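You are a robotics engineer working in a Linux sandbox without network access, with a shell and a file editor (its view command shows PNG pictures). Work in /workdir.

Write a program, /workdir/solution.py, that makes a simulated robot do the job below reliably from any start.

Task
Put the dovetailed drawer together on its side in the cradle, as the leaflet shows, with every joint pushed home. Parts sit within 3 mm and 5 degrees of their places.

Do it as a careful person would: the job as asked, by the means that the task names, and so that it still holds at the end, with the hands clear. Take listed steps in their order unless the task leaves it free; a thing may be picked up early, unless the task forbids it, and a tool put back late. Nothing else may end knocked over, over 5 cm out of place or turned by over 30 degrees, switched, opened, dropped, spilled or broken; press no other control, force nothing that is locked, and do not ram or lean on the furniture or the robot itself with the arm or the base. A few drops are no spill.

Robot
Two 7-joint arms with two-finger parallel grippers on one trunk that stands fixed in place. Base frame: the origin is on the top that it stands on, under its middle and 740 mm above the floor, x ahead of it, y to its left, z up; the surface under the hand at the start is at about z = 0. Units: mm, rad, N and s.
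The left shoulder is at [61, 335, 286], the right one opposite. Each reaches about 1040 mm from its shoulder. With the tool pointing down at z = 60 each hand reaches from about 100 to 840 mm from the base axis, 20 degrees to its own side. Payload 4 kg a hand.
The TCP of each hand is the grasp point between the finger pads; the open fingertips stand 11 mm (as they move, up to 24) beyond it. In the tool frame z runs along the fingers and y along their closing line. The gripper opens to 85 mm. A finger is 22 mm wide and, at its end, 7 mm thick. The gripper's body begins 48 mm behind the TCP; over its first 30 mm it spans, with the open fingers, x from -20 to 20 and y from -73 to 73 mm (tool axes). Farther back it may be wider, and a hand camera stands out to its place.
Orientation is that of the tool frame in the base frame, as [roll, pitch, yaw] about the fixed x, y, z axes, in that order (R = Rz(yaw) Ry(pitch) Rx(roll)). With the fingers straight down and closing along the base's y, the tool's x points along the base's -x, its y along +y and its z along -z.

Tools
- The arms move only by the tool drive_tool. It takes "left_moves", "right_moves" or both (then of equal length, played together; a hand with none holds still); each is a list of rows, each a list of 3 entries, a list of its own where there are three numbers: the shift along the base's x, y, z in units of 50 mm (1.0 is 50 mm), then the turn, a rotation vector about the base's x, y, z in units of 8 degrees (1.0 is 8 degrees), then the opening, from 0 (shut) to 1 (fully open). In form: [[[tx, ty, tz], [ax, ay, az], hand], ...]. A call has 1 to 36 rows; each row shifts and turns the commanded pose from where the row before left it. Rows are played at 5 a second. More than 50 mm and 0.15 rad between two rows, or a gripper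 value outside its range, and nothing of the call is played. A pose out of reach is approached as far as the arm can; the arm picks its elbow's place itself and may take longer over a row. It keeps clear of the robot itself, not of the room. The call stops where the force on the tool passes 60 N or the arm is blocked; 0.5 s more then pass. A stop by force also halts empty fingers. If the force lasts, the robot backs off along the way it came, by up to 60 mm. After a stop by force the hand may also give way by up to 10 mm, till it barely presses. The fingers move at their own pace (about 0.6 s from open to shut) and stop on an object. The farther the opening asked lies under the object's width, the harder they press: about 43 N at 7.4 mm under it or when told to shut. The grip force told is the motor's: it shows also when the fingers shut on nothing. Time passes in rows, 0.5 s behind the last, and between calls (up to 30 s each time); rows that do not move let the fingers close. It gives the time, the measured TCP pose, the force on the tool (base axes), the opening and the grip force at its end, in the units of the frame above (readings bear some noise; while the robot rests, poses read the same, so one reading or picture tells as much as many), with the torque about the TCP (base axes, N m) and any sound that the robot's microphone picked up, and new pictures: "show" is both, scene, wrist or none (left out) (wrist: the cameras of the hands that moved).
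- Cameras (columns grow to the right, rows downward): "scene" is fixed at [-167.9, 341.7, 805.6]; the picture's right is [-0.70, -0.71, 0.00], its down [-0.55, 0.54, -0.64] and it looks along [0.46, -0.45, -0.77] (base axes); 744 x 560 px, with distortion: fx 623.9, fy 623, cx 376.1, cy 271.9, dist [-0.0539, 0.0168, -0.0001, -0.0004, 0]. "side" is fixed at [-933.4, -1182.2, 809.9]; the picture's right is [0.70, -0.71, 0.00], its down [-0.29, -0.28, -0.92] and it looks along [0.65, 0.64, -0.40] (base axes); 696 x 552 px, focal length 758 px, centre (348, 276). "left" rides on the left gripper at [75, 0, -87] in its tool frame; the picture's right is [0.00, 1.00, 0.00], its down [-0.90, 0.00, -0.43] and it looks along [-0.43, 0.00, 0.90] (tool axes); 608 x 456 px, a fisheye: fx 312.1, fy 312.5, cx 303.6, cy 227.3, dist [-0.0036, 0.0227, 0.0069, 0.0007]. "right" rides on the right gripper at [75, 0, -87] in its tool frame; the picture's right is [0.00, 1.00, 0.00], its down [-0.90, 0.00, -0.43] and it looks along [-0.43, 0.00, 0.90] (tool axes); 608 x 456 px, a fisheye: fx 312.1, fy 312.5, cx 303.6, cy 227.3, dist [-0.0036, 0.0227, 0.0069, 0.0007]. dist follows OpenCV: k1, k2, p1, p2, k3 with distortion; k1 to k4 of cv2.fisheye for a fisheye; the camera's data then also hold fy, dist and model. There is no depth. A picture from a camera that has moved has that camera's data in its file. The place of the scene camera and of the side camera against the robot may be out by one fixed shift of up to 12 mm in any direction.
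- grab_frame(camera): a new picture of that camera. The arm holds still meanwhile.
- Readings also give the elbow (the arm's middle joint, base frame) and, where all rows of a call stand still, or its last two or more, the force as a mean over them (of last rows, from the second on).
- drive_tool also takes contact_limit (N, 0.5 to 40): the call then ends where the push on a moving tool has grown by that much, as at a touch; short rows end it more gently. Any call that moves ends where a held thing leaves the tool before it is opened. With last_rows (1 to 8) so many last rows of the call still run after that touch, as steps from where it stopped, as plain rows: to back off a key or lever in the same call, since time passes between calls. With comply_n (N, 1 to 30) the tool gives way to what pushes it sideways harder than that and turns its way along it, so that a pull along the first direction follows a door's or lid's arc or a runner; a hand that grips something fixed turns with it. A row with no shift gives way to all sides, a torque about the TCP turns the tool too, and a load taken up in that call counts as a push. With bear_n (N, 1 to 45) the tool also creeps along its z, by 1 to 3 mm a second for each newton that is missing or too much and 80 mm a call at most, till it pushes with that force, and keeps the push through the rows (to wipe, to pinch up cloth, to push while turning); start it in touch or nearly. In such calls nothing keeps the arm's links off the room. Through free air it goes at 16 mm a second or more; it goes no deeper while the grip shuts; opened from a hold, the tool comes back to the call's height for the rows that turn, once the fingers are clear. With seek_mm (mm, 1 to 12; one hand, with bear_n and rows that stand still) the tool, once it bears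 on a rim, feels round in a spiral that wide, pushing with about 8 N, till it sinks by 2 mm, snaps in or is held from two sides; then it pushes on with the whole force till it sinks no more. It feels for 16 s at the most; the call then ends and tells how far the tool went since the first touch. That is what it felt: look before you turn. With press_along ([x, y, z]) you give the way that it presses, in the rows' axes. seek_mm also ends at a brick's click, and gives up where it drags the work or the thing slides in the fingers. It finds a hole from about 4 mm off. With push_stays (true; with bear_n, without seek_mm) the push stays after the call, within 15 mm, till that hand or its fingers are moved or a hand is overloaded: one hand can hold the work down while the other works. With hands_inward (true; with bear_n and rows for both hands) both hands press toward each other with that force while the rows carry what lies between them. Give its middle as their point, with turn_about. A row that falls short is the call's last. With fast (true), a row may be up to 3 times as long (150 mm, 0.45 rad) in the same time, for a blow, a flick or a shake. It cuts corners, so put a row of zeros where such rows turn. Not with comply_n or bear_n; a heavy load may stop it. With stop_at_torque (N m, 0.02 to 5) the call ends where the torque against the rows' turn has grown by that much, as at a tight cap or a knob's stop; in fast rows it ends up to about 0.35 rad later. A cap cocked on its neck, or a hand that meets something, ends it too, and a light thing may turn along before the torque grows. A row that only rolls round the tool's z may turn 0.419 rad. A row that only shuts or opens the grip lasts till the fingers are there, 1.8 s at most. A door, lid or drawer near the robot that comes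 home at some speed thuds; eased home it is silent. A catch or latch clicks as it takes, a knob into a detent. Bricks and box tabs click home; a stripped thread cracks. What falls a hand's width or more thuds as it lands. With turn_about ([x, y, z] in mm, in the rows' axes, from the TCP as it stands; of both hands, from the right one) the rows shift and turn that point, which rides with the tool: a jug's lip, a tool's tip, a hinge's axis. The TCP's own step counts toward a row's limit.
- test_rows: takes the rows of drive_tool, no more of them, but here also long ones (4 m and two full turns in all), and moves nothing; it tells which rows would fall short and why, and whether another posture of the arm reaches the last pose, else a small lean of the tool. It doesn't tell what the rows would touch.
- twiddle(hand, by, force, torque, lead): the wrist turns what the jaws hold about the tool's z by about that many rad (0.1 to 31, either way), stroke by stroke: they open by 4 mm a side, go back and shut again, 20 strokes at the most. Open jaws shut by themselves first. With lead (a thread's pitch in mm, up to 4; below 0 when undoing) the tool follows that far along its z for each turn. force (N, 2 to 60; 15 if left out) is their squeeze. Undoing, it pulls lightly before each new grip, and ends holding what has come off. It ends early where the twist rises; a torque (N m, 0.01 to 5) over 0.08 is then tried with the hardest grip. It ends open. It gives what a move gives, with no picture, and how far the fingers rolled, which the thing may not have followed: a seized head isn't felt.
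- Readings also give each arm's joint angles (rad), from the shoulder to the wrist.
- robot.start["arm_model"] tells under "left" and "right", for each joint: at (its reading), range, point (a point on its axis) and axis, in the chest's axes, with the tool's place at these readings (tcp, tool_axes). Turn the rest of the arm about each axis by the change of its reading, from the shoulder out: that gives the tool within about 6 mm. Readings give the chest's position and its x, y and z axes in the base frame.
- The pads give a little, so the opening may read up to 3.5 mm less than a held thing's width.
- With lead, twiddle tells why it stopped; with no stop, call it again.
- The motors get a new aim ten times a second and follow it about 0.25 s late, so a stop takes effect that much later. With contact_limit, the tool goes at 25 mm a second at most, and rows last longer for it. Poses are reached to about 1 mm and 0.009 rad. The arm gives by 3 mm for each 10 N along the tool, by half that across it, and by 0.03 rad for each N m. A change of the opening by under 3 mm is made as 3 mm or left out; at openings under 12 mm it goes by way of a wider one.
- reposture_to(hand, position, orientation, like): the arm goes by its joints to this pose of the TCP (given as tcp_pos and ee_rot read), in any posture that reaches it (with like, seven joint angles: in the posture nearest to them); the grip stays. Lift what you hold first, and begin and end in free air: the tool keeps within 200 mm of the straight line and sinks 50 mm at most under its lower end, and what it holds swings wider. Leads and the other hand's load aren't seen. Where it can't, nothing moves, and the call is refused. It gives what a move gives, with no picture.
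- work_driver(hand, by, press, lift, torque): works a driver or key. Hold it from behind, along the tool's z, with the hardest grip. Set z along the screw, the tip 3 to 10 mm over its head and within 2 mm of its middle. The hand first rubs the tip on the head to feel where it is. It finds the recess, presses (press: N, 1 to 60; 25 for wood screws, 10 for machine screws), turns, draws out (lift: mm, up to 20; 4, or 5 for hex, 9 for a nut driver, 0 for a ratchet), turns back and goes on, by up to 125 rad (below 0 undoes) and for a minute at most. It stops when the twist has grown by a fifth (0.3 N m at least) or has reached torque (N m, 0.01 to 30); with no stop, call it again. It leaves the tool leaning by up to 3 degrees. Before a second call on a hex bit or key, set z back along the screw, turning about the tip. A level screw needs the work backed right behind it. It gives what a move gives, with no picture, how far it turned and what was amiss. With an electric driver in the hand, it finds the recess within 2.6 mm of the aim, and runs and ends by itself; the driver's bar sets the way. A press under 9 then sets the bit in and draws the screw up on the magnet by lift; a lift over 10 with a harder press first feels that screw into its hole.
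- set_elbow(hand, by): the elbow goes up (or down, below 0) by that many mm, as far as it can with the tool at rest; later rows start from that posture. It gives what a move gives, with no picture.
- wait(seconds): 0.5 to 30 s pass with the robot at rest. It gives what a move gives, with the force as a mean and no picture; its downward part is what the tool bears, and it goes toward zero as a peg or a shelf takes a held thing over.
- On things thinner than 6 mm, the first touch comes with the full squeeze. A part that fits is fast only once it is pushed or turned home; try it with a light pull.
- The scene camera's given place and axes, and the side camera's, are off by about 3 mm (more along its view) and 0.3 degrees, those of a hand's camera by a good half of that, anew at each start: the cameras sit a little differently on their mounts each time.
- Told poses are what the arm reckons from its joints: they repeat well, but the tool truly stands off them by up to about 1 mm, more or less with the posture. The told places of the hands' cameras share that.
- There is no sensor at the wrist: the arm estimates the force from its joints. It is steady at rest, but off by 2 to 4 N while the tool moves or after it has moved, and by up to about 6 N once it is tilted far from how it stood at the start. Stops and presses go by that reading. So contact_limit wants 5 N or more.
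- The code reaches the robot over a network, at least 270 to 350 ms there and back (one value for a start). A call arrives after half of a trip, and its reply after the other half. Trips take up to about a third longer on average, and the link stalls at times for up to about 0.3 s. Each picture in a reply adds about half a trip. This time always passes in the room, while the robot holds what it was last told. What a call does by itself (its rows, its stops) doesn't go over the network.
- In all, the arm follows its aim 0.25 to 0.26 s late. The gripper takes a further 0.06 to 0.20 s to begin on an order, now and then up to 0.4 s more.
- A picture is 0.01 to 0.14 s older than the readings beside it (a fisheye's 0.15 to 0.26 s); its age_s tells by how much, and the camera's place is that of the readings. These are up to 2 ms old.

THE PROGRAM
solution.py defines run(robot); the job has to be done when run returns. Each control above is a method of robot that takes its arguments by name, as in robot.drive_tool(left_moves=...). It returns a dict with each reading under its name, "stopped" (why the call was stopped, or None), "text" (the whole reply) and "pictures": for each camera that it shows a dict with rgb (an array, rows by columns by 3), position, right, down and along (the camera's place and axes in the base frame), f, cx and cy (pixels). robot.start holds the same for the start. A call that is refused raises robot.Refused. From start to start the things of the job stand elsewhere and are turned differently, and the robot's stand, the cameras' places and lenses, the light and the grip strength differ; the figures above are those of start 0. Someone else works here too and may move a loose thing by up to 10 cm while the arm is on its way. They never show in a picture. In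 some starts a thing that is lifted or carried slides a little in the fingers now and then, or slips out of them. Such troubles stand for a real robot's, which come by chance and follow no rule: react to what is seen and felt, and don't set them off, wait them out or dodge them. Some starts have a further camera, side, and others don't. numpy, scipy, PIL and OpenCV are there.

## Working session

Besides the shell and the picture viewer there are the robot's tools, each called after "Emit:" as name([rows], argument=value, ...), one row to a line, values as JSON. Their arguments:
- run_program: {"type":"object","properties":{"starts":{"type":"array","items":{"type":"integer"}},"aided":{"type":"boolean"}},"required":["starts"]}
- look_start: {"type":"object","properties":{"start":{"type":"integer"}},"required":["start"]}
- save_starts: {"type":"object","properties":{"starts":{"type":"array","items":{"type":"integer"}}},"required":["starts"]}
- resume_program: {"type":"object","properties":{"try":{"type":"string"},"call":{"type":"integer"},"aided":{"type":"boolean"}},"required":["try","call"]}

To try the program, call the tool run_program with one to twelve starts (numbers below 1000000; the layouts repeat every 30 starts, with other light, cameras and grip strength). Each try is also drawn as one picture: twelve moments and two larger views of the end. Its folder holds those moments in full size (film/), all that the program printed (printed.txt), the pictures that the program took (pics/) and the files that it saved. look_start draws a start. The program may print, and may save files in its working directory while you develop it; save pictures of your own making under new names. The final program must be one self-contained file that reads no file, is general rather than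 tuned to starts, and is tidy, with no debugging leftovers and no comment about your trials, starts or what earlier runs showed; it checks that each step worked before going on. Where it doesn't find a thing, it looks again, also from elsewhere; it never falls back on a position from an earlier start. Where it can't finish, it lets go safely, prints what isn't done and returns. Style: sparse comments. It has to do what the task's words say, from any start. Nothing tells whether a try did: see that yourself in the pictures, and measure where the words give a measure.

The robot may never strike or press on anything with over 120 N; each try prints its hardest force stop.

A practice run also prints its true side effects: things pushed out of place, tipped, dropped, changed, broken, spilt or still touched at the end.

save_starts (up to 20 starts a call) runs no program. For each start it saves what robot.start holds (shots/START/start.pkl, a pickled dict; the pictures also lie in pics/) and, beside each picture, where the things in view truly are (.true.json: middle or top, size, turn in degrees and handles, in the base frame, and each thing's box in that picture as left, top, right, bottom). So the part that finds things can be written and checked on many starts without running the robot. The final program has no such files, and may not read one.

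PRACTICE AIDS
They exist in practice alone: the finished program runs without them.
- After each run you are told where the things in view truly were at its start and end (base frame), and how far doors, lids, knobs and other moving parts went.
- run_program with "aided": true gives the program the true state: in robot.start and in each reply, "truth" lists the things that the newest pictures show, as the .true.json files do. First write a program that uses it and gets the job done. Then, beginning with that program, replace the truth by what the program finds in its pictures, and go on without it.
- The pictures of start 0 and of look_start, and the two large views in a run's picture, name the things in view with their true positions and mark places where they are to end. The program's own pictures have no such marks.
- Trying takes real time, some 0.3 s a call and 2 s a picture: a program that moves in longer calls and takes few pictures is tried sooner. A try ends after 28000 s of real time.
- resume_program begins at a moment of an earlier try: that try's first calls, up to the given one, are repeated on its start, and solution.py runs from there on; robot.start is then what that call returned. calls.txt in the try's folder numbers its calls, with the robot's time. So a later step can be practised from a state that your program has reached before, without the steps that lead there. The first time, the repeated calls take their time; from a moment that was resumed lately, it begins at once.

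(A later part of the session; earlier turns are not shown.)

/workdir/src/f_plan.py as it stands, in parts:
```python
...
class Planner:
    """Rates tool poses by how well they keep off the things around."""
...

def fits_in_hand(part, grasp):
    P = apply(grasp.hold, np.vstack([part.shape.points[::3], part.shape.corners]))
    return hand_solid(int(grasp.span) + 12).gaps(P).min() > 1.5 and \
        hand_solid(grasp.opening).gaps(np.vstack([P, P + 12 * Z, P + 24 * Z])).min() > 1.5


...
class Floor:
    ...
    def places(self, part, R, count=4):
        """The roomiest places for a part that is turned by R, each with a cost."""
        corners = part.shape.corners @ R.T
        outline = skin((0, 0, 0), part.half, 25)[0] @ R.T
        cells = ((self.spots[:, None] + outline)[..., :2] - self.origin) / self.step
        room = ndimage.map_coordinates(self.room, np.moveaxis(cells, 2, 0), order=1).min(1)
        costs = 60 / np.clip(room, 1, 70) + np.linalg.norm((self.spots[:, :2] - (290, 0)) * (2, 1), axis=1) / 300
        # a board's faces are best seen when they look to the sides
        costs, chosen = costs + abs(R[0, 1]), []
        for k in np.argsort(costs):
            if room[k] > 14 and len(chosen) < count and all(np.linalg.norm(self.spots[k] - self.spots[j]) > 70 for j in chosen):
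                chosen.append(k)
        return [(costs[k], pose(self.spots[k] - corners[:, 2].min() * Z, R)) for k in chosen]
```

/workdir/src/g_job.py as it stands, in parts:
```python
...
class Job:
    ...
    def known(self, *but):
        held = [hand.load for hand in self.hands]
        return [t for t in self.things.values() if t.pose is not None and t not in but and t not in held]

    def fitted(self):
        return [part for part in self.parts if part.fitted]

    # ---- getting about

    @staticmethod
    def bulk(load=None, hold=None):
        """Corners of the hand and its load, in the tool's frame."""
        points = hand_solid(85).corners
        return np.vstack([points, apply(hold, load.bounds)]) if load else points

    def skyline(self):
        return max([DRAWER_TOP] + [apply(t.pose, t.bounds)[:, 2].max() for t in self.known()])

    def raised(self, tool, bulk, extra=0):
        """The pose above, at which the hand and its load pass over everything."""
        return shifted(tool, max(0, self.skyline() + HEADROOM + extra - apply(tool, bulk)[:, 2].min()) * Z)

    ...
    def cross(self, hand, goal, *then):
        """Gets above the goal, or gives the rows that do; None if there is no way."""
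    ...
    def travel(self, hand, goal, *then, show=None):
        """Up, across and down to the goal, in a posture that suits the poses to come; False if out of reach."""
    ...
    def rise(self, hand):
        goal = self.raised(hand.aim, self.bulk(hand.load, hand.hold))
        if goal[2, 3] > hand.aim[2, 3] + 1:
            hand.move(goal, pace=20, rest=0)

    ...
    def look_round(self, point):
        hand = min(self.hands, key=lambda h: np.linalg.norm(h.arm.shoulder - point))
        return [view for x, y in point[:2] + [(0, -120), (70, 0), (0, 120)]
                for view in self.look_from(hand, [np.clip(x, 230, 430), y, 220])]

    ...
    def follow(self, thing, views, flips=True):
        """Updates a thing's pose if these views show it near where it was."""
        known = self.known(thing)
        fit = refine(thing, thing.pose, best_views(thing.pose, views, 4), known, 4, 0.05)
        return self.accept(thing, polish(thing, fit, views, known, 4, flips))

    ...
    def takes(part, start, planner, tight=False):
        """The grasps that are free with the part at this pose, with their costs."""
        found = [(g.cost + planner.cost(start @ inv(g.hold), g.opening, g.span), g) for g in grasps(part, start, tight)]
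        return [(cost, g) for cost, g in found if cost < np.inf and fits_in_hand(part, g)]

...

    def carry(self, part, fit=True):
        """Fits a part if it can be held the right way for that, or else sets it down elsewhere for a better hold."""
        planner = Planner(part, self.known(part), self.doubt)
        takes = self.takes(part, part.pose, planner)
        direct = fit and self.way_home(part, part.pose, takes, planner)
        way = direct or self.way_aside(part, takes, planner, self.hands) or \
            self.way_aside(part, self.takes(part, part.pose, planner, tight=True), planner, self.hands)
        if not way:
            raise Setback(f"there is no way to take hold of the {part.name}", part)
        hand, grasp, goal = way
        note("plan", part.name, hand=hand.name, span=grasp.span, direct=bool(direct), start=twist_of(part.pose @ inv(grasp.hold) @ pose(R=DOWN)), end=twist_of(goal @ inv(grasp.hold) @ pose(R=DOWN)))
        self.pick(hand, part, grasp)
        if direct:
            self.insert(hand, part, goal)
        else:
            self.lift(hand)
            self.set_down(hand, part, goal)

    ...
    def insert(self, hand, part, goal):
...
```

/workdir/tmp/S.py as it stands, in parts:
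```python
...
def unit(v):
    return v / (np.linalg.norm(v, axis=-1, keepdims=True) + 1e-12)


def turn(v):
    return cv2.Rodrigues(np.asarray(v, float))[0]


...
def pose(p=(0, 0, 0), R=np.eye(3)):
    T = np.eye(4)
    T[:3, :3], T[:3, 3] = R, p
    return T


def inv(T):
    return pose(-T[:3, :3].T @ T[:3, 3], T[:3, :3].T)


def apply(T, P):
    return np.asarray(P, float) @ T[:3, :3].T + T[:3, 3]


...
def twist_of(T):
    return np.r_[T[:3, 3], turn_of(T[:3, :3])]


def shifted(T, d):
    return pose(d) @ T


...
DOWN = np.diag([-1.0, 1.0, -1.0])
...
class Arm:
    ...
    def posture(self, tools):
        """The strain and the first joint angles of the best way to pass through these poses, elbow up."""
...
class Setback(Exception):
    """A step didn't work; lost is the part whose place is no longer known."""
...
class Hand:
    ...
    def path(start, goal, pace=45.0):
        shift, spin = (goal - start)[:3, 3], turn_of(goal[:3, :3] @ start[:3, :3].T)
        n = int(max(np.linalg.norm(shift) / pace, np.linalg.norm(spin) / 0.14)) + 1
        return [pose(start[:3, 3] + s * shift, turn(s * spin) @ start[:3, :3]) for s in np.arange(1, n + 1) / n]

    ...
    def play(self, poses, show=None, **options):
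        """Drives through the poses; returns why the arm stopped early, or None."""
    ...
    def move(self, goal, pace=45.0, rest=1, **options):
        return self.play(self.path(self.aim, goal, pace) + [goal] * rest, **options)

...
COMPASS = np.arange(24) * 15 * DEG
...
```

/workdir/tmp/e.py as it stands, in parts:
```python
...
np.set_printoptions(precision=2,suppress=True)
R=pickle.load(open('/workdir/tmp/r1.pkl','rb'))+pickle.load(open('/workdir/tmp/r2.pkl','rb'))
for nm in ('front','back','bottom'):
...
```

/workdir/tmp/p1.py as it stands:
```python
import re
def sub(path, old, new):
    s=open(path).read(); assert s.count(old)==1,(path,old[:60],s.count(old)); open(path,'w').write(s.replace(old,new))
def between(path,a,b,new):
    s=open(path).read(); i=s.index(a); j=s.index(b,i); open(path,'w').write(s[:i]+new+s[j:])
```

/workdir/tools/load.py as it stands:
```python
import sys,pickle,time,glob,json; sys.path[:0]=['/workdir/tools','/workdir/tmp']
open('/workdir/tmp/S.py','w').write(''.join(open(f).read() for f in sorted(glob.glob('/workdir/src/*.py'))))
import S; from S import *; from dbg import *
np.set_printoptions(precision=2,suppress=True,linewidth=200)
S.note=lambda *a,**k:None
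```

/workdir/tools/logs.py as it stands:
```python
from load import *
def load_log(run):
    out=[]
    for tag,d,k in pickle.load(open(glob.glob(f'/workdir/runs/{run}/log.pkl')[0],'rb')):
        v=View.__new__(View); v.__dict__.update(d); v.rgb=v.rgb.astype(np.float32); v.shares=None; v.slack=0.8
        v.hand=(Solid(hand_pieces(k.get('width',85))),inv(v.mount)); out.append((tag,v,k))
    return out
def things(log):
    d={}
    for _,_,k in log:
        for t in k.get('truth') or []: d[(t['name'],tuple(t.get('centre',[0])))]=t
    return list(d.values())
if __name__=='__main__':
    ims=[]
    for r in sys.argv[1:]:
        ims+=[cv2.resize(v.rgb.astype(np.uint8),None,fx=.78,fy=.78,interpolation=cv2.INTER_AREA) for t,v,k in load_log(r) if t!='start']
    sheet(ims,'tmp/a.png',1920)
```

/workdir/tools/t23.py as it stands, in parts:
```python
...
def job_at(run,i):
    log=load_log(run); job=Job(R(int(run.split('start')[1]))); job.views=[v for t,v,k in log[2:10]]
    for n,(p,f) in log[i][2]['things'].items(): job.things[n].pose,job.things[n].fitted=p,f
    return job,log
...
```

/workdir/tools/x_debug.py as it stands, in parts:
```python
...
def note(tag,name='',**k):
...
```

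```bash
cd /workdir; export OMP_NUM_THREADS=1 OPENBLAS_NUM_THREADS=1; cat > tmp/p3.py <<'E'
import sys; sys.path.insert(0,'/workdir/tmp')
from p1 import *
sub('src/f_plan.py','''

def fits_in_hand(part, grasp):''','''
    def slides(self, part, shift):
        """Whether a part can be drawn that way over the top, keeping off the things around and within reach."""
        way = [shifted(part.pose, share * shift) for share in np.linspace(0, 1, 8)]
        gaps = [part.body.gaps(apply(inv(T), self.points)).min() for T in way]
        return min(gaps) > min(gaps[0], 3) - 1 and remoteness(way[-1][:3, 3]) < max(450, remoteness(way[0][:3, 3]))


def remoteness(points):
    """How far places are from the middle of the top's handy part."""
    return np.linalg.norm((points[..., :2] - (290, 0)) * (2, 1), axis=-1)


def fits_in_hand(part, grasp):''')
sub('src/f_plan.py','np.linalg.norm((self.spots[:, :2] - (290, 0)) * (2, 1), axis=1) / 300','remoteness(self.spots) / 300')
sub('src/g_job.py','''    def carry(self, part, fit=True):''','''    def way_out(self, part, planner):
        """A hand, its pose with the fingertips on a lying part, and a shift that brings the part to where it can be taken."""
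        level = abs(part.pose[2, np.argmin(part.half)])
        if level < 0.6 or part.pose[2, 3] > 35:
            return None
        tips = shifted(pose(part.pose[:3, 3]), part.half.min() / level * Z)
        shifts = [turn(yaw * Z) @ (far * X) for far in (35, 70) for yaw in COMPASS[::2]]
        gains = [(len(self.takes(part, shifted(part.pose, d), planner)), d) for d in shifts if planner.slides(part, d)]
        for _, shift in sorted((gain for gain in gains if gain[0]), key=lambda gain: -gain[0] * (1 + self.doubt * self.rng.random())):
            tools = [tips @ pose(R=turn(lean * np.cross(Z, unit(shift))) @ turn(yaw * Z) @ DOWN) @ pose(-23 * Z)
                     for lean in (0, 0.3) for yaw in COMPASS[::2]]
            cost, hand, tool = min(((planner.cost(T, 24) + planner.cost(shifted(T, shift), 24) +
                                     hand.arm.posture([self.raised(T, self.bulk(), 45), T, shifted(T, shift)])[0], hand, T)
                                    for T in tools for hand in self.hands), key=lambda way: way[0])
            if cost < np.inf:
                return hand, tool, shift
        return None

    def carry(self, part, fit=True):''')
sub('src/g_job.py','''        if not way:
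            raise Setback(f"there is no way to take hold of the {part.name}", part)
''','''        if not way:
            self.draw_out(part, planner)
            return
''')
sub('src/g_job.py','''    @staticmethod
    def lift(hand):''','''    def draw_out(self, part, planner):
        """Draws a part that lies too close to something for any grasp into the open."""
        way = self.way_out(part, planner)
        if not way:
            raise Setback(f"there is no way to take hold of the {part.name}", part)
        print(f"The {part.name} lies hemmed in; drawing it out.")
        hand, tool, shift = way
        note("plan draw", part.name, hand=hand.name, tool=twist_of(tool @ pose(R=DOWN)), shift=shift)
        self.rise(hand)
        hand.opening = 24 / 85
        if not self.travel(hand, shifted(tool, 40 * Z), tool, shifted(tool, shift)):
            raise Setback(f"the {part.name} is out of reach", part)
        hand.move(shifted(tool, -6 * Z), pace=4, contact_limit=6)
        note("down", part.name, off=(hand.tool - tool)[:3, 3], f=hand.force)
        if hand.tool[2, 3] < tool[2, 3] + 12:
            hand.play([hand.aim] * 3 + hand.path(hand.aim, shifted(hand.aim, shift), 4), bear_n=9, press_along=[0, 0, -1])
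            note("down drawn", part.name, off=(hand.tool - tool)[:3, 3], f=hand.force, text=hand.reply["text"][:300])
            part.pose = shifted(part.pose, shift)
        hand.move(shifted(hand.aim, 40 * Z), pace=10)
        hand.aim = hand.tool
        if not self.follow(part, self.look_round(part.pose[:3, 3])):
            raise Setback(f"the {part.name} didn't come along", part)

    @staticmethod
    def lift(hand):''')
E
python tmp/p3.py; cat > tools/t57.py <<'E'
from t23 import *
job,log=job_at('048_start313',82)
part=job.things['upper side']; print(twist_of(part.pose),log[82][2]['call'])
t0=time.time(); w=job.way_out(part,Planner(part,job.known(part),0)); print(w[0].name,w[1],w[2],time.time()-t0)
E
python tools/t57.py; python tools/resume.py 048_start313 82
```

```text
[249.2  -79.61  11.65   0.    -0.17  -0.01] 309
left [[ -1.     0.     0.   249.2 ]
 [  0.     1.     0.   -79.61]
 [  0.     0.    -1.    40.74]
 [  0.     0.     0.     1.  ]] [-30.31  17.5    0.  ] 1.6573526859283447
call 309 right None
```

Emit:
resume_program(try="048_start313", call=309, aided=true)

```text
start 313: the program ran to its end; ended at 5354 s after 1386 calls; force stops 0; side effects: dovetail back is still touched; picture: runs/049_start313/film.png
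truly, at the start (base frame, mm): drawer front middle [474.0, -68.0, 15.0], turned -72.0 degrees; drawer back middle [374.0, 145.0, 68.0], turned 25.0 degrees; drawer bottom middle [282.0, -236.0, 60.0], turned -6.0 degrees; divider middle [283.0, 103.0, 60.0], turned 25.0 degrees; divider middle [329.0, 124.0, 60.0], turned 25.0 degrees; upper drawer side middle [390.0, -462.0, 9.0], turned -82.0 degrees; drawer leaflet middle [612.0, -293.0, 133.0], turned -84.0 degrees; board rest middle [370.0, -375.0, 7.0], turned -90.0 degrees; panel block middle [282.0, -239.0, 15.0], turned -96.0 degrees; slotted block middle [306.0, 113.0, 15.0], turned 25.0 degrees; carton leaflet middle [631.0, 255.0, 133.0], turned 90.0 degrees; slim diamond middle [470.0, 275.0, 10.0], turned -83.0 degrees; lower drawer side middle [320.0, -80.0, 15.0], turned -90.0 degrees; slim diamond middle [375.0, 322.0, 10.0], turned -86.0 degrees; slim diamond middle [280.0, 275.0, 10.0], turned -96.0 degrees; slim diamond middle [470.0, 370.0, 10.0], turned -99.0 degrees
truly, at the end (base frame, mm): drawer front middle [321.0, 20.0, 69.0], turned -90.0 degrees; drawer back middle [326.0, -168.0, 88.0], turned -89.0 degrees; drawer bottom middle [412.0, -81.0, 10.0], turned -92.0 degrees; divider middle [443.0, -107.0, 29.0], turned 91.0 degrees; divider middle [424.0, -50.0, 32.0], turned -87.0 degrees; upper drawer side middle [206.0, -63.0, 6.0], turned -91.0 degrees; panel block middle [284.0, -235.0, 15.0], turned -98.0 degrees; board rest middle [370.0, -375.0, 7.0], turned -90.0 degrees; drawer leaflet middle [612.0, -293.0, 133.0], turned -84.0 degrees; slotted block middle [306.0, 113.0, 15.0], turned 25.0 degrees; lower drawer side middle [50.0, -224.0, 6.0], turned -173.0 degrees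; slim diamond middle [280.0, 370.0, 10.0], turned -82.0 degrees; ten-sided frame middle [335.0, 550.0, 12.0], turned -90.0 degrees; slim diamond middle [375.0, 322.0, 10.0], turned -86.0 degrees; slim diamond middle [280.0, 275.0, 10.0], turned -96.0 degrees; slim diamond middle [470.0, 370.0, 10.0], turned -99.0 degrees
The upper side lies hemmed in; drawing it out.
Setback: the upper side didn't come along.
The back isn't home.
Setback: the back isn't where it was seen.
Setback: the place for the back is out of reach.
Setback: the place for the back is out of reach.
Setback: the drawer doesn't look as it should.
Setback: the drawer doesn't look as it should.
Setback: the back didn't stay where it was put.
The front isn't home.
The bottom isn't home.
The first divider isn't home.
The second divider isn't home.
Setback: the first divider isn't where it was seen.
Setback: the front didn't stay where it was put.
Setback: the front isn't where it was seen.
The front stands askew; setting it right.
The front isn't home.
Setback: the back slipped out of the fingers.
Setback: the back doesn't go home.
Setback: the back doesn't go home.
Setback: the back doesn't go home.
Setback: the back doesn't go home.
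The front isn't home.
Setback: the back doesn't go home.
Setback: the back doesn't go home.
fitted [1, 0, 0, 0, 0, 0] calls 1386 views 338
```

```bash
cd /workdir; head -60 runs/049_start313/notes.txt | cut -c1-260; grep -n "review" runs/048_start313/notes.txt | sed -n 10,40p | cut -c1-200
```

```text
#0 v-1 plan draw upper side hand=left tool=[249.20 -79.61 40.74 | 0 0 0] shift=[-30.31  17.5    0.  ]
#1 v-1 swing right extra=0 t=1058.50
#3 v-1 swing left extra=90 t=1074.50
#5 v-1 down upper side off=[ 0.2   0.01 -4.74] f=[0.  0.6 2.1]
#6 v-1 down drawn upper side off=[-28.4   15.11  -4.94] f=[ 3.8 -1.7 10. ] text=time_s: 1084.0
left_tcp_pos: [220.8, -64.5, 35.8]
left_ee_rot: [-3.138, 0.002, -3.14]
left_force: [3.8, -1.7, 10.0]
left_wrist_torque: [0.27, 0.33, -0.11]
left_grip_width: 24.4
left_finger_force: 0.7
left_joint angles: [1.161, 0.675, -0.028, 1.925, 0.035, 0.539, 1.925]
left_elbow: [169.9, 91.0, 614.
#11 v-1 swing left extra=90 t=1104.00
#13 v-1 swing right extra=0 t=1120.60
#16 v2 accept upper side ok=False fit=q0.24 c0.65 m0.22 n1433 pose=[224.94 -64.95 6.17 | -1 -87 55]
#16 v2 SETBACK the upper side didn't come along 
#17 v2 swing right extra=0 t=1143.90
#19 v3 swing right extra=0 t=1162.10
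#22 v5 swing right extra=0 t=1181.90
#25 v6 swing left extra=0 t=1202.80
#27 v7 swing left extra=0 t=1209.30
#30 v9 swing left extra=0 t=1216.60
#32 v10 swing left extra=0 t=1234.60
#34 v10 swing right extra=0 t=1251.20
#37 v13 accept slotted block ok=True fit=q0.91 c0.71 m0.91 n2180 pose=[306.42 112.75 14.86 | 2 1 -2710]
#37 v13 accept panel block ok=True fit=q0.63 c0.59 m0.63 n1165 pose=[282.47 -240.01 14.36 | -2 -3 -1682]
#37 v13 accept board rest ok=True fit=q0.90 c0.76 m0.90 n1059 pose=[369.29 -375.91 6.08 | -1 -3 3141]
#37 v13 accept upper side ok=True fit=q0.88 c0.93 m0.88 n1900 pose=[205.19 -64.90 6.42 | 4 -7 -10]
#38 v13 swing right extra=0 t=1268.30
#40 v15 review front fit=q0.81 c0.80 m0.79 n664 off=[-0.55 -0.51 -0.09 | 0 -2 4] ok=True leans=False
#40 v15 review back fit=q0.26 c0.83 m0.25 n457 off=[0.12 -0.02 1.83 | -408 -0 -5] ok=False leans=True
#40 v15 review bottom fit=q0.86 c0.85 m0.83 n323 off=[-0.18 0.32 -2.09 | 1 -1 -1] ok=True leans=False
#40 v15 review first divider fit=q0.79 c0.80 m0.79 n394 off=[-1.15 -0.02 -0.77 | -1 1 -5] ok=True leans=False
#40 v15 review second divider fit=q0.81 c0.74 m0.81 n402 off=[-0.71 -0.16 -0.77 | -0 1 -8] ok=True leans=False
#40 v15 plan back hand=right span=56.00 direct=False start=[320.69 -129.78 110.31 | -115 -116 -1572] end=[214.00 200.00 106.22 | 206 206 -1561]
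#41 v15 swing right extra=0 t=1281.90
#42 v16 accept back ok=False fit=q0.46 c0.67 m0.43 n174 pose=[321.47 -154.00 59.82 | -575 -147 99]
#42 v16 approach back off=[0.00 0.00 0.00 | 0 0 0]
#42 v16 SETBACK the back isn't where it was seen 
#43 v16 swing right extra=0 t=1295.10
#45 v17 swing right extra=0 t=1313.60
#48 v19 swing right extra=0 t=1333.50
#51 v20 swing left extra=0 t=1354.40
#53 v21 swing left extra=0 t=1360.30
#56 v23 swing left extra=0 t=1367.60
#58 v24 swing left extra=0 t=1385.70
#60 v24 swing right extra=90 t=1402.20
#62 v25 swing right extra=0 t=1408.70
#64 v27 accept slotted block ok=True fit=q0.88 c0.68 m0.88 n2207 pose=[306.09 112.42 14.92 | 1 -3 -2710]
#64 v27 accept panel block ok=True fit=q0.57 c0.56 m0.57 n1020 pose=[281.52 -238.82 14.33 | -3 -4 -1679]
#64 v27 accept upper side ok=True fit=q0.88 c0.95 m0.88 n1958 pose=[205.52 -65.13 7.19 | 6 -10 -9]
#64 v27 accept board rest ok=True fit=q0.84 c0.77 m0.84 n1200 pose=[369.54 -375.19 5.56 | 6 6 -3140]
#64 v27 accept back ok=True fit=q0.87 c0.94 m0.87 n1769 pose=[329.91 -222.64 35.67 | 1572 68 70]
#64 v27 plan back hand=right span=56.00 direct=False start=[333.85 -267.85 49.71 | 649 -596 1564] end=[214.00 185.85 104.70 | 614 614 -1482]
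#67 v27 swing right extra=135 t=1439.10
#68 v28 accept back ok=True fit=q0.83 c0.94 m0.83 n467 pose=[329.59 -221.41 34.91 | 1565 68 63]
#68 v28 approach back off=[-0.21 -0.76 -1.26 | -7 -4 -4]
#69 v29 accept back ok=True fit=q0.81 c0.93 m0.81 n939 pose=[329.45 -221.72 35.66 | 1564 67 64]
#69 v29 approach back off=[-0.17 0.75 0.31 | -1 -0 1]
145:#207 v53 review first divider fit=q0.74 c0.79 m0.74 n401 off=[-1.61 0.02 -0.29 | -5 1 -0] ok=True leans=False
185:#269 v65 review front fit=q0.81 c0.83 m0.78 n689 off=[-0.43 -0.29 0.03 | -0 -1 4] ok=True leans=False
186:#269 v65 review back fit=q0.82 c0.93 m0.81 n615 off=[-0.97 -0.26 -0.74 | -1 -2 -7] ok=True leans=False
187:#269 v65 review bottom fit=q0.83 c0.81 m0.83 n251 off=[-0.03 -0.40 -2.02 | 2 -0 -2] ok=True leans=False
188:#269 v65 review first divider fit=q0.80 c0.75 m0.80 n405 off=[-1.33 -0.30 1.49 | -2 1 -6] ok=True leans=False
189:#269 v65 review second divider fit=q0.81 c0.71 m0.81 n402 off=[-0.49 -0.39 -0.63 | -2 -1 -2] ok=True leans=False
215:#309 v82 review front fit=q0.78 c0.80 m0.76 n693 off=[-0.37 -0.63 1.01 | -1 -1 12] ok=True leans=False
216:#309 v82 review back fit=q0.80 c0.93 m0.78 n614 off=[-0.39 0.01 0.76 | -1 1 -4] ok=True leans=False
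217:#309 v82 review bottom fit=q0.86 c0.83 m0.86 n266 off=[0.18 -1.00 -0.70 | 0 1 1] ok=True leans=False
218:#309 v82 review first divider fit=q0.80 c0.79 m0.80 n402 off=[-0.94 -0.59 0.53 | -4 0 -1] ok=True leans=False
219:#309 v82 review second divider fit=q0.79 c0.76 m0.79 n413 off=[0.13 -0.50 0.95 | -3 -1 5] ok=True leans=False
236:#335 v95 review front fit=q0.81 c0.82 m0.78 n570 off=[0.15 -0.54 -0.04 | -6 1 6] ok=True leans=False
237:#335 v95 review back fit=q0.80 c0.93 m0.78 n518 off=[0.12 -0.16 -0.08 | -2 -0 -2] ok=True leans=False
238:#335 v95 review bottom fit=q0.82 c0.81 m0.82 n264 off=[0.08 -0.40 -0.53 | 0 0 -0] ok=True leans=False
239:#335 v95 review first divider fit=q0.82 c0.79 m0.82 n393 off=[-0.17 -0.20 -0.31 | -4 -1 -2] ok=True leans=False
240:#335 v95 review second divider fit=q0.89 c0.74 m0.89 n304 off=[0.71 -0.31 -0.33 | -3 1 6] ok=True leans=False
254:#358 v108 review front fit=q0.82 c0.82 m0.80 n573 off=[0.06 -0.65 0.35 | -6 1 5] ok=True leans=False
255:#358 v108 review back fit=q0.82 c0.93 m0.81 n518 off=[-0.06 0.01 0.07 | -0 1 -2] ok=True leans=False
256:#358 v108 review bottom fit=q0.84 c0.83 m0.84 n266 off=[-0.06 -0.66 -0.02 | 1 -1 0] ok=True leans=False
257:#358 v108 review first divider fit=q0.79 c0.80 m0.79 n402 off=[-0.29 -0.16 -0.37 | -3 -0 -2] ok=True leans=False
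258:#358 v108 review second divider fit=q0.88 c0.75 m0.88 n304 off=[0.64 -0.38 -0.17 | -3 0 4] ok=True leans=False
274:#383 v121 review front fit=q0.79 c0.79 m0.77 n694 off=[-0.27 -0.53 1.08 | 0 -1 10] ok=True leans=False
275:#383 v121 review back fit=q0.81 c0.94 m0.78 n614 off=[-0.39 -0.13 0.73 | -2 -1 -5] ok=True leans=False
276:#383 v121 review bottom fit=q0.85 c0.84 m0.85 n266 off=[0.17 -1.05 -0.46 | -0 1 1] ok=True leans=False
277:#383 v121 review first divider fit=q0.80 c0.81 m0.80 n414 off=[-0.90 -0.57 0.84 | -3 1 -2] ok=True leans=False
278:#383 v121 review second divider fit=q0.82 c0.76 m0.82 n402 off=[0.08 -0.59 0.53 | -3 1 2] ok=True leans=False
292:#406 v134 review front fit=q0.80 c0.78 m0.78 n684 off=[-0.13 -0.23 0.45 | -1 -1 10] ok=True leans=False
293:#406 v134 review back fit=q0.81 c0.93 m0.79 n520 off=[-0.10 0.26 0.22 | -1 1 -2] ok=True leans=False
294:#406 v134 review bottom fit=q0.87 c0.82 m0.87 n268 off=[-0.03 1.00 -0.35 | -1 0 1] ok=True leans=False
295:#406 v134 review first divider fit=q0.81 c0.81 m0.81 n396 off=[-0.60 -0.35 -0.09 | -5 1 -1] ok=True leans=False
296:#406 v134 review second divider fit=q0.80 c0.75 m0.80 n402 off=[0.48 -0.40 0.01 | -4 -1 4] ok=True leans=False
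```

```bash
cd /workdir; sed -n 305,330p runs/049_start313/calls.txt; ls runs/049_start313/pics | head -100 | tail -30; cat tools/x_debug.py | head -70
```

```text
305 1006.5 s drive_tool
306 1009.3 s drive_tool
307 1028.2 s drive_tool
308 1030.8 s drive_tool
309 1040.5 s reposture_to
310 1058.5 s reposture_to
311 1059.9 s drive_tool
312 1074.5 s reposture_to
313 1077.3 s drive_tool
314 1080.8 s drive_tool
315 1084.0 s drive_tool
316 1086.0 s drive_tool
317 1087.5 s drive_tool
318 1088.7 s drive_tool
319 1089.8 s drive_tool
320 1104.0 s reposture_to
321 1105.5 s drive_tool
322 1120.6 s reposture_to
323 1122.0 s drive_tool
324 1124.6 s drive_tool
325 1127.2 s drive_tool
326 1143.9 s reposture_to
327 1145.3 s drive_tool
328 1162.1 s reposture_to
329 1163.6 s drive_tool
330 1166.6 s drive_tool
1195_left.json
1195_left.png
1201_left.json
1201_left.png
1202_left.json
1202_left.png
1204_left.json
1204_left.png
1208_right.json
1208_right.png
1209_right.json
1209_right.png
1216_left.json
1216_left.png
1217_left.json
1217_left.png
1223_left.json
1223_left.png
1226_left.json
1226_left.png
1230_left.json
1230_left.png
1233_left.json
1233_left.png
1238_left.json
1238_left.png
1246_left.json
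1246_left.png
1250_left.json
1250_left.png

import pickle, time, traceback
np.set_printoptions(precision=2,suppress=True,linewidth=250)
LOG=[]; CALLS=[0]; OUT=open('notes.txt','w'); T0=time.time()
def fmt(v):
    if isinstance(v,Fit): return 'q%.2f'%v.quality+(' c%.2f m%.2f'%(v.colour,v.merit) if hasattr(v,'merit') else '')+' n%d'%v.count
    if isinstance(v,np.ndarray) and v.shape==(6,): return '[%.2f %.2f %.2f | %.0f %.0f %.0f]'%tuple(v*[1,1,1,1e3,1e3,1e3])
    if isinstance(v,(list,tuple)): return '('+' '.join(map(fmt,v))+')'
    if isinstance(v,(float,np.floating)): return '%.2f'%v
    return str(v)
def note(tag,name='',**k):
    lay=k.pop('layout',None)
    OUT.write('#%d v%d %s %s '%(CALLS[0],len(LOG)-1,tag,name)+' '.join(f'{a}={fmt(b)}' for a,b in k.items())+'\n'); OUT.flush()
    if lay is not None:
        names={id(v):n for n,v in globals().items() if isinstance(v,Shape)}
        pl=lay(k['fit'].x)
        for v,_,_,_ in pl:
            if tag!='review' or 'overlay' not in LOG[v.index][2]: LOG[v.index][2]['overlay']=[]
        for (v,sh,T,_),m,h in zip(pl,k['fit'].matches,k['fit'].hits): LOG[v.index][2]['overlay'].append((names[id(sh)],T,m[0],h))
_view=Hand.view
def view(self):
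    v=_view(self); v.index=len(LOG); d=dict(v.__dict__); d['rgb']=v.rgb.astype(np.uint8); d['hand']=None
    job=JOB[0]
    LOG.append(('view',d,dict(hand=self.name,width=self.width,truth=self.reply.get('truth'),load=self.load and self.load.name,hold=self.hold,call=CALLS[0],
        things={n:(t.pose,t.fitted) for n,t in job.things.items()})))
    return v
Hand.view=view
_accept=Job.accept
def accept(self,thing,fit):
    ok=_accept(self,thing,fit)
    note('accept',thing.name,ok=ok,**({} if fit is None else dict(fit=fit,pose=twist_of(fit.pose))))
    return ok
Job.accept=accept
_play=Hand.play
def play(self,*a,**k):
    r=_play(self,*a,**k)
    if r and 'changed by as much' not in r: note('STOP',r,f=self.force)
    extra=[l for l in self.reply['text'].split('\n') if any(w in l for w in ('thud','click','sound','slid','slip','heard'))]
    if extra: note('TEXT',str(extra))
    return r
Hand.play=play
class Counting:
    def __init__(s,r): s.r=r; s.start=r.start; s.Refused=r.Refused
    def __getattr__(s,n):
        f=getattr(s.r,n)
        def g(**k):
            CALLS[0]+=1; r=f(**k)
            if n=='test_rows' and 'short' in r['text']: note('TEST',r['text'][:420].replace('\n',' '))
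            return r
        return g
JOB=[None]
def run(robot):
    try:
        JOB[0]=Job(Counting(robot))
        if 'STATE' in globals(): experiment(JOB[0],begin(JOB[0]))
        else: JOB[0].run()
        print('fitted',[int(p.fitted) for p in JOB[0].parts],'calls',CALLS[0],'views',len(LOG))
    except Exception: print(traceback.format_exc()[-700:])
    finally: pickle.dump(LOG,open('log.pkl','wb'))
```

```bash
cd /workdir; ls runs/049_start313/pics | head -12; ls runs/049_start313/film; python - <<'E'
import sys; sys.path.insert(0,'tools')
from logs import *
log=pickle.load(open('runs/049_start313/log.pkl','rb'))
from PIL import Image
ims=[log[i][1]['rgb'] for i in range(3)]
for i in range(3):
    print(log[i][2]['call'],log[i][2]['hand'],log[i][1]['tool'][:3,3].round(),[(t['name'],t.get('middle')) for t in log[i][2]['truth'] if 'drawer' in t['name'] or 'div' in t['name']])
Image.fromarray(np.hstack(ims)).save('tmp/v.png')
E
```

```text
1004_left.json
1004_left.png
1008_left.json
1008_left.png
1011_left.json
1011_left.png
1022_left.json
1022_left.png
1037_left.json
1037_left.png
1041_left.json
1041_left.png
00_0s.png
01_147s.png
02_256s.png
03_522s.png
04_806s.png
05_1251s.png
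06_1747s.png
07_2185s.png
08_2701s.png
09_3715s.png
10_4569s.png
11_5354s.png
14 right [ 230. -182.  220.] [('drawer front', None), ('drawer back', None), ('drawer bottom', None), ('divider', None), ('divider', None), ('upper drawer side', None), ('lower drawer side', None), ('drawer leaflet', None)]
15 right [289. -62. 220.] [('drawer front', None), ('drawer back', None), ('drawer bottom', None), ('divider', None), ('divider', None), ('upper drawer side', None), ('lower drawer side', None), ('drawer leaflet', None)]
16 right [230.  58. 220.] [('drawer front', None), ('drawer back', None), ('drawer bottom', None), ('divider', None), ('divider', None), ('upper drawer side', None), ('lower drawer side', None)]
```

View /workdir/tmp/v.png

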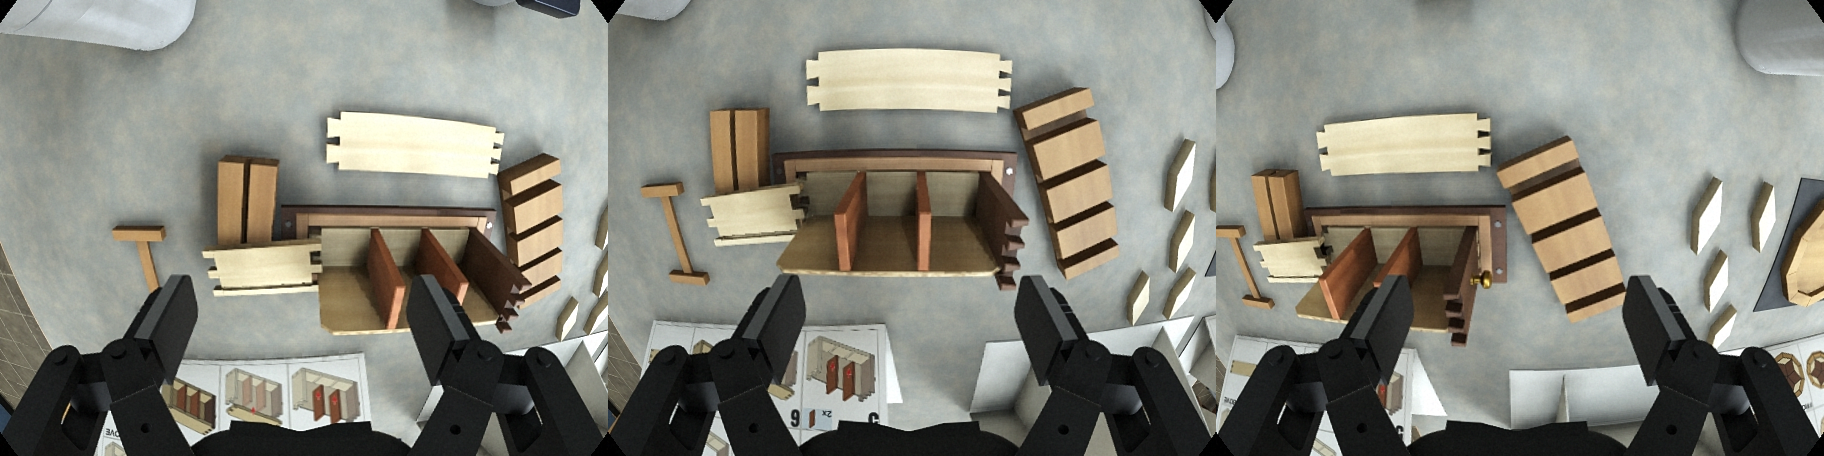

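```bash
cd /workdir; ls runs/049_start313/pics | grep png | sort -n | tr '\n' ' ' | cut -c1-1500; echo; ls runs/048_start313/pics | grep png | sort -n | tr '\n' ' ' | cut -c1-1500; diff <(head -309 runs/048_start313/calls.txt) <(head -309 runs/049_start313/calls.txt) | head
```

```text
366_right.png 367_right.png 368_right.png 370_right.png 372_right.png 373_right.png 376_right.png 379_left.png 381_left.png 382_left.png 384_left.png 389_right.png 390_right.png 391_right.png 393_right.png 394_right.png 396_right.png 398_right.png 400_right.png 401_right.png 404_right.png 407_left.png 409_left.png 410_left.png 412_left.png 417_right.png 419_right.png 420_right.png 424_right.png 425_right.png 443_right.png 452_left.png 453_left.png 455_left.png 460_right.png 461_right.png 467_left.png 468_left.png 473_left.png 477_left.png 480_left.png 487_left.png 489_left.png 490_left.png 494_right.png 495_right.png 503_left.png 504_left.png 509_left.png 512_left.png 516_left.png 519_left.png 522_left.png 528_left.png 529_left.png 531_left.png 535_right.png 538_right.png 539_right.png 541_right.png 544_left.png 546_left.png 547_left.png 549_left.png 551_left.png 552_left.png 554_left.png 559_right.png 560_right.png 563_right.png 567_right.png 569_right.png 570_right.png 572_right.png 576_left.png 578_left.png 580_left.png 582_left.png 586_right.png 587_right.png 589_right.png 591_right.png 592_right.png 601_right.png 608_right.png 610_right.png 611_right.png 613_right.png 615_right.png 616_right.png 618_right.png 621_left.png 624_left.png 625_left.png 627_left.png 631_right.png 633_right.png 634_right.png 636_right.png 637_right.png 645_right.png 656_right.png 658_right.png 660_right.png 662_right.png 663_right.png 666_right.png 668_right.png 669_right.png 671_right.png 674_

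000_left.png 000_right.png 000_scene.png 000_side.png 008_right.png 011_right.png 012_right.png 015_right.png 019_left.png 022_left.png 023_left.png 026_left.png 029_left.png 030_left.png 044_left.png 058_right.png 059_right.png 060_right.png 067_left.png 068_left.png 076_left.png 087_right.png 088_right.png 089_right.png 090_right.png 091_right.png 097_right.png 100_right.png 105_right.png 108_right.png 124_right.png 125_right.png 132_left.png 133_left.png 139_left.png 142_left.png 146_left.png 149_left.png 160_left.png 161_left.png 169_right.png 170_right.png 175_right.png 178_right.png 182_right.png 186_right.png 199_right.png 200_right.png 207_left.png 208_left.png 213_left.png 216_left.png 223_left.png 226_left.png 239_left.png 240_left.png 247_right.png 248_right.png 253_right.png 256_right.png 262_right.png 265_right.png 274_right.png 282_right.png 289_right.png 292_right.png 304_right.png 305_right.png 310_right.png 311_right.png 316_right.png 319_right.png 324_right.png 327_right.png 328_right.png 330_right.png 333_left.png 335_left.png 338_left.png 340_left.png 344_right.png 345_right.png 346_right.png 347_right.png 349_right.png 351_right.png 353_right.png 354_right.png 356_right.png 359_left.png 362_left.png 364_left.png 366_left.png 370_right.png 371_right.png 373_right.png 375_right.png 377_right.png 379_right.png 381_right.png 382_right.png 384_right.png 388_left.png 390_left.png 391_left.png 393_left.png 398_right.png 399_right.png 400_right.png 401_right.png 
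29,309c29,309
< 29 164.9 s reposture_to
< 30 167.0 s reposture_to
< 31 169.1 s reposture_to
< 32 171.2 s reposture_to
< 33 173.2 s drive_tool
< 34 175.2 s drive_tool
< 35 179.7 s drive_tool
< 36 181.9 s drive_tool
< 37 184.0 s drive_tool
```

```bash
cd /workdir; paste <(sed -n 22,40p runs/048_start313/calls.txt) <(sed -n 22,40p runs/049_start313/calls.txt); paste <(sed -n 300,312p runs/048_start313/calls.txt) <(sed -n 300,312p runs/049_start313/calls.txt); sed -n 213,222p runs/048_start313/notes.txt | cut -c1-150; python - <<'E'
from PIL import Image
import numpy as np
a=[np.array(Image.open(f'/workdir/runs/049_start313/film/{n}.png').convert('RGB')) for n in ('04_806s','05_1251s')]
Image.fromarray(np.hstack(a)).save('/workdir/tmp/v.png')
E
```

```text
22 151.6 s drive_tool	22 151.6 s drive_tool
23 152.9 s drive_tool	23 152.9 s drive_tool
24 155.7 s drive_tool	24 155.7 s drive_tool
25 157.8 s drive_tool	25 157.8 s drive_tool
26 159.6 s drive_tool	26 159.6 s drive_tool
27 161.2 s drive_tool	27 161.2 s drive_tool
28 162.5 s drive_tool	28 162.5 s drive_tool
29 164.9 s reposture_to	29 164.6 s reposture_to
30 167.0 s reposture_to	30 166.7 s reposture_to
31 169.1 s reposture_to	31 168.8 s reposture_to
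32 171.2 s reposture_to	32 170.9 s reposture_to
33 173.2 s drive_tool	33 172.9 s drive_tool
34 175.2 s drive_tool	34 174.9 s drive_tool
35 179.7 s drive_tool	35 179.1 s drive_tool
36 181.9 s drive_tool	36 181.4 s drive_tool
37 184.0 s drive_tool	37 183.4 s drive_tool
38 185.2 s drive_tool	38 184.6 s drive_tool
39 186.5 s drive_tool	39 185.9 s drive_tool
40 199.5 s reposture_to	40 198.9 s reposture_to
300 967.9 s drive_tool	300 968.9 s drive_tool
301 984.4 s reposture_to	301 985.4 s reposture_to
302 985.9 s drive_tool	302 986.9 s drive_tool
303 1001.3 s reposture_to	303 1002.2 s reposture_to
304 1002.7 s drive_tool	304 1003.7 s drive_tool
305 1005.5 s drive_tool	305 1006.5 s drive_tool
306 1008.3 s drive_tool	306 1009.3 s drive_tool
307 1027.2 s drive_tool	307 1028.2 s drive_tool
308 1029.8 s drive_tool	308 1030.8 s drive_tool
309 1039.6 s reposture_to	309 1040.5 s reposture_to
310 1041.0 s drive_tool	310 1058.5 s reposture_to
311 1046.0 s reposture_to	311 1059.9 s drive_tool
312 1047.4 s drive_tool	312 1074.5 s reposture_to
#307 v80 accept upper side ok=True fit=q0.91 c0.96 m0.91 n1663 pose=[249.20 -79.61 11.65 | 4 -172 -10]
#307 v80 accept board rest ok=True fit=q0.88 c0.78 m0.88 n1060 pose=[369.96 -375.16 7.14 | -1 -3 3141]
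#309 v82 review front fit=q0.78 c0.80 m0.76 n693 off=[-0.37 -0.63 1.01 | -1 -1 12] ok=True leans=False
#309 v82 review back fit=q0.80 c0.93 m0.78 n614 off=[-0.39 0.01 0.76 | -1 1 -4] ok=True leans=False
#309 v82 review bottom fit=q0.86 c0.83 m0.86 n266 off=[0.18 -1.00 -0.70 | 0 1 1] ok=True leans=False
#309 v82 review first divider fit=q0.80 c0.79 m0.80 n402 off=[-0.94 -0.59 0.53 | -4 0 -1] ok=True leans=False
#309 v82 review second divider fit=q0.79 c0.76 m0.79 n413 off=[0.13 -0.50 0.95 | -3 -1 5] ok=True leans=False
#309 v82 SETBACK there is no way to take hold of the upper side 
#310 v82 swing right extra=0 t=1039.60
#312 v83 swing right extra=0 t=1046.00
```

View /workdir/tmp/v.png

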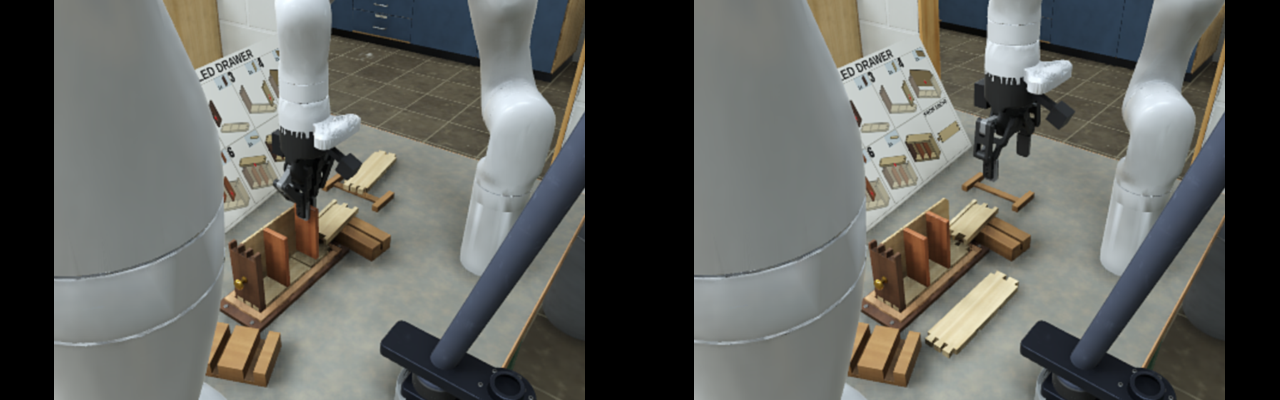

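```bash
cd /workdir; cat tools/x_drop2.py; cat tools/x_drop.py; for r in 283 272 271 273 274 294 285 324 270; do echo == $r; grep -E "SETB|met |STOP|ok=False leans|leans=True" runs/048_start$r/notes.txt | cut -c1-190; done
```

```text
# forced drops of the upper side over the drawer, for practice only
_bring=Job.bring_in; COUNT=[0]; PATIENCE=14
def bring_in(job,hand,part):
    if part.shape is UPPER and COUNT[0]<3:
        COUNT[0]+=1; rng=np.random.default_rng(int(abs(hand.tool[:3,3].sum())*1000))
        job.lift(hand); job.frame=job.cradle.pose
        at=job.over(hand,rng.uniform(45,100),(rng.uniform(-45,0),rng.uniform(-70,70)))
        a=rng.choice([90,-90,70,-70,110,-110,180])*DEG; d=np.array([np.cos(a),np.sin(a),0])*rng.choice([10,25,40])
        if job.travel(hand,shifted(at,-2*d),job.over(hand,0)):
            note('FORCED',part.name,at=twist_of(inv(job.seat(part))@at@hand.hold),d=d)
            way=[shifted(at,k*d) for k in (-1,0,1,1,1)]; rows=hand.rows(way)
            for r in rows[1:]: r[2]=66/85
            hand.read(hand.robot.drive_tool(**{hand.name+'_moves':rows})); hand.aim=way[-1]
            hand.grip(0); hand.play([hand.aim]*3)
    return _bring(job,hand,part)
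Job.bring_in=bring_in
_find=Job.find; FINDS=[0]
def find(job,thing):
    FINDS[0]+=1
    if FINDS[0]>9: raise Setback('enough')
    _find(job,thing)
Job.find=find

# forced drops, for practice only
_lift=Job.lift; DROPPED=set()
def lift(hand):
    _lift(hand); job=JOB[0]; part=hand.load
    if part.name in FORCE and part.name not in DROPPED:
        DROPPED.add(part.name); rng=np.random.default_rng(int(abs(hand.tool[:3,3].sum())*1000))
        top=job.raised(hand.aim,job.bulk(part,hand.hold)); f=rng.uniform(0,1.4)
        hand.move(shifted(hand.aim,min(f,1)*(top-hand.aim)[:3,3]),rest=0)
        if f>1: hand.move(shifted(hand.aim,np.r_[(f-1)*(job.cradle.pose-hand.aim)[:2,3],0]),rest=0)
        note('FORCED',part.name,f=f)
        hand.grip(hand.width+5); hand.grip(0); hand.play([hand.aim]*3)
Job.lift=staticmethod(lift)
== 283
#33 v11 SETBACK the front slipped out of the fingers 
#201 v56 SETBACK the bottom doesn't go home 
#214 v60 SETBACK the bottom didn't stay where it was put 
#239 v73 review back fit=q0.86 c0.99 m0.86 n862 off=[1.01 -0.97 3.09 | 391 18 -8] ok=False leans=True
#247 v75 SETBACK the back slipped out of the fingers 
#272 v88 review front fit=q0.38 c0.71 m0.37 n685 off=[0.33 1.39 0.36 | 223 1 -3] ok=False leans=True
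#279 v89 SETBACK the front isn't where it was seen 
#409 v120 SETBACK the front doesn't go home 
#453 v133 SETBACK the back isn't where it was seen 
#585 v176 review front fit=q0.79 c0.70 m0.76 n859 off=[0.37 -0.10 0.51 | -153 2 3] ok=True leans=True
== 272
#188 v51 met upper side off=[-0.89 -0.04 -7.86 | -1 0 2] f=[-1.4 -2.3  2.7] text=stopped in row 9 (right hand): the force on the tool changed by as much as was asked; the commanded pose now 
#189 v51 SETBACK the fingers met something on their way to the upper side 
#226 v66 met upper side off=[-0.11 -0.56 -7.79 | 15 0 -5] f=[-2.  -1.7  3.3] text=stopped in row 9 (right hand): the force on the tool changed by as much as was asked; the commanded pose now
#227 v66 SETBACK the fingers met something on their way to the upper side 
#265 v81 met upper side off=[-0.35 -0.72 -7.98 | 8 0 -3] f=[-1.4 -1.   3. ] text=stopped in row 9 (right hand): the force on the tool changed by as much as was asked; the commanded pose now 
#266 v81 SETBACK the fingers met something on their way to the upper side 
== 271
#66 v21 SETBACK the back slipped out of the fingers 
#219 v62 review first divider fit=q0.78 c0.82 m0.78 n412 off=[-1.20 -1.13 2.67 | -2 -1 4] ok=False leans=False
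#319 v85 SETBACK the upper side doesn't sit in the fingers as planned 
#324 v85 SETBACK the upper side slipped out of the fingers 
== 273
#267 v63 review back fit=q0.75 c0.93 m0.69 n417 off=[-0.35 0.78 2.51 | -7 1 -3] ok=False leans=False
== 274
#224 v55 SETBACK the upper side isn't where it was seen 
#270 v74 SETBACK the upper side slipped out of the fingers 
== 294
#28 v11 SETBACK the front slipped out of the fingers 
#90 v34 SETBACK the front didn't stay where it was put 
#119 v48 SETBACK the front slipped out of the fingers 
#281 v92 review first divider fit=q0.78 c0.85 m0.78 n402 off=[-2.32 -0.20 -0.65 | -1 2 -1] ok=True leans=True
== 285
#44 v15 SETBACK the front didn't stay where it was put 
== 324
#21 v10 SETBACK the front isn't where it was seen 
#92 v30 STOP out of reach f=[ 1.7 -2.5 -0.7]
== 270
#240 v53 review second divider fit=q0.69 c0.78 m0.69 n392 off=[-2.33 -1.42 -0.17 | -4 -2 1] ok=True leans=True
```

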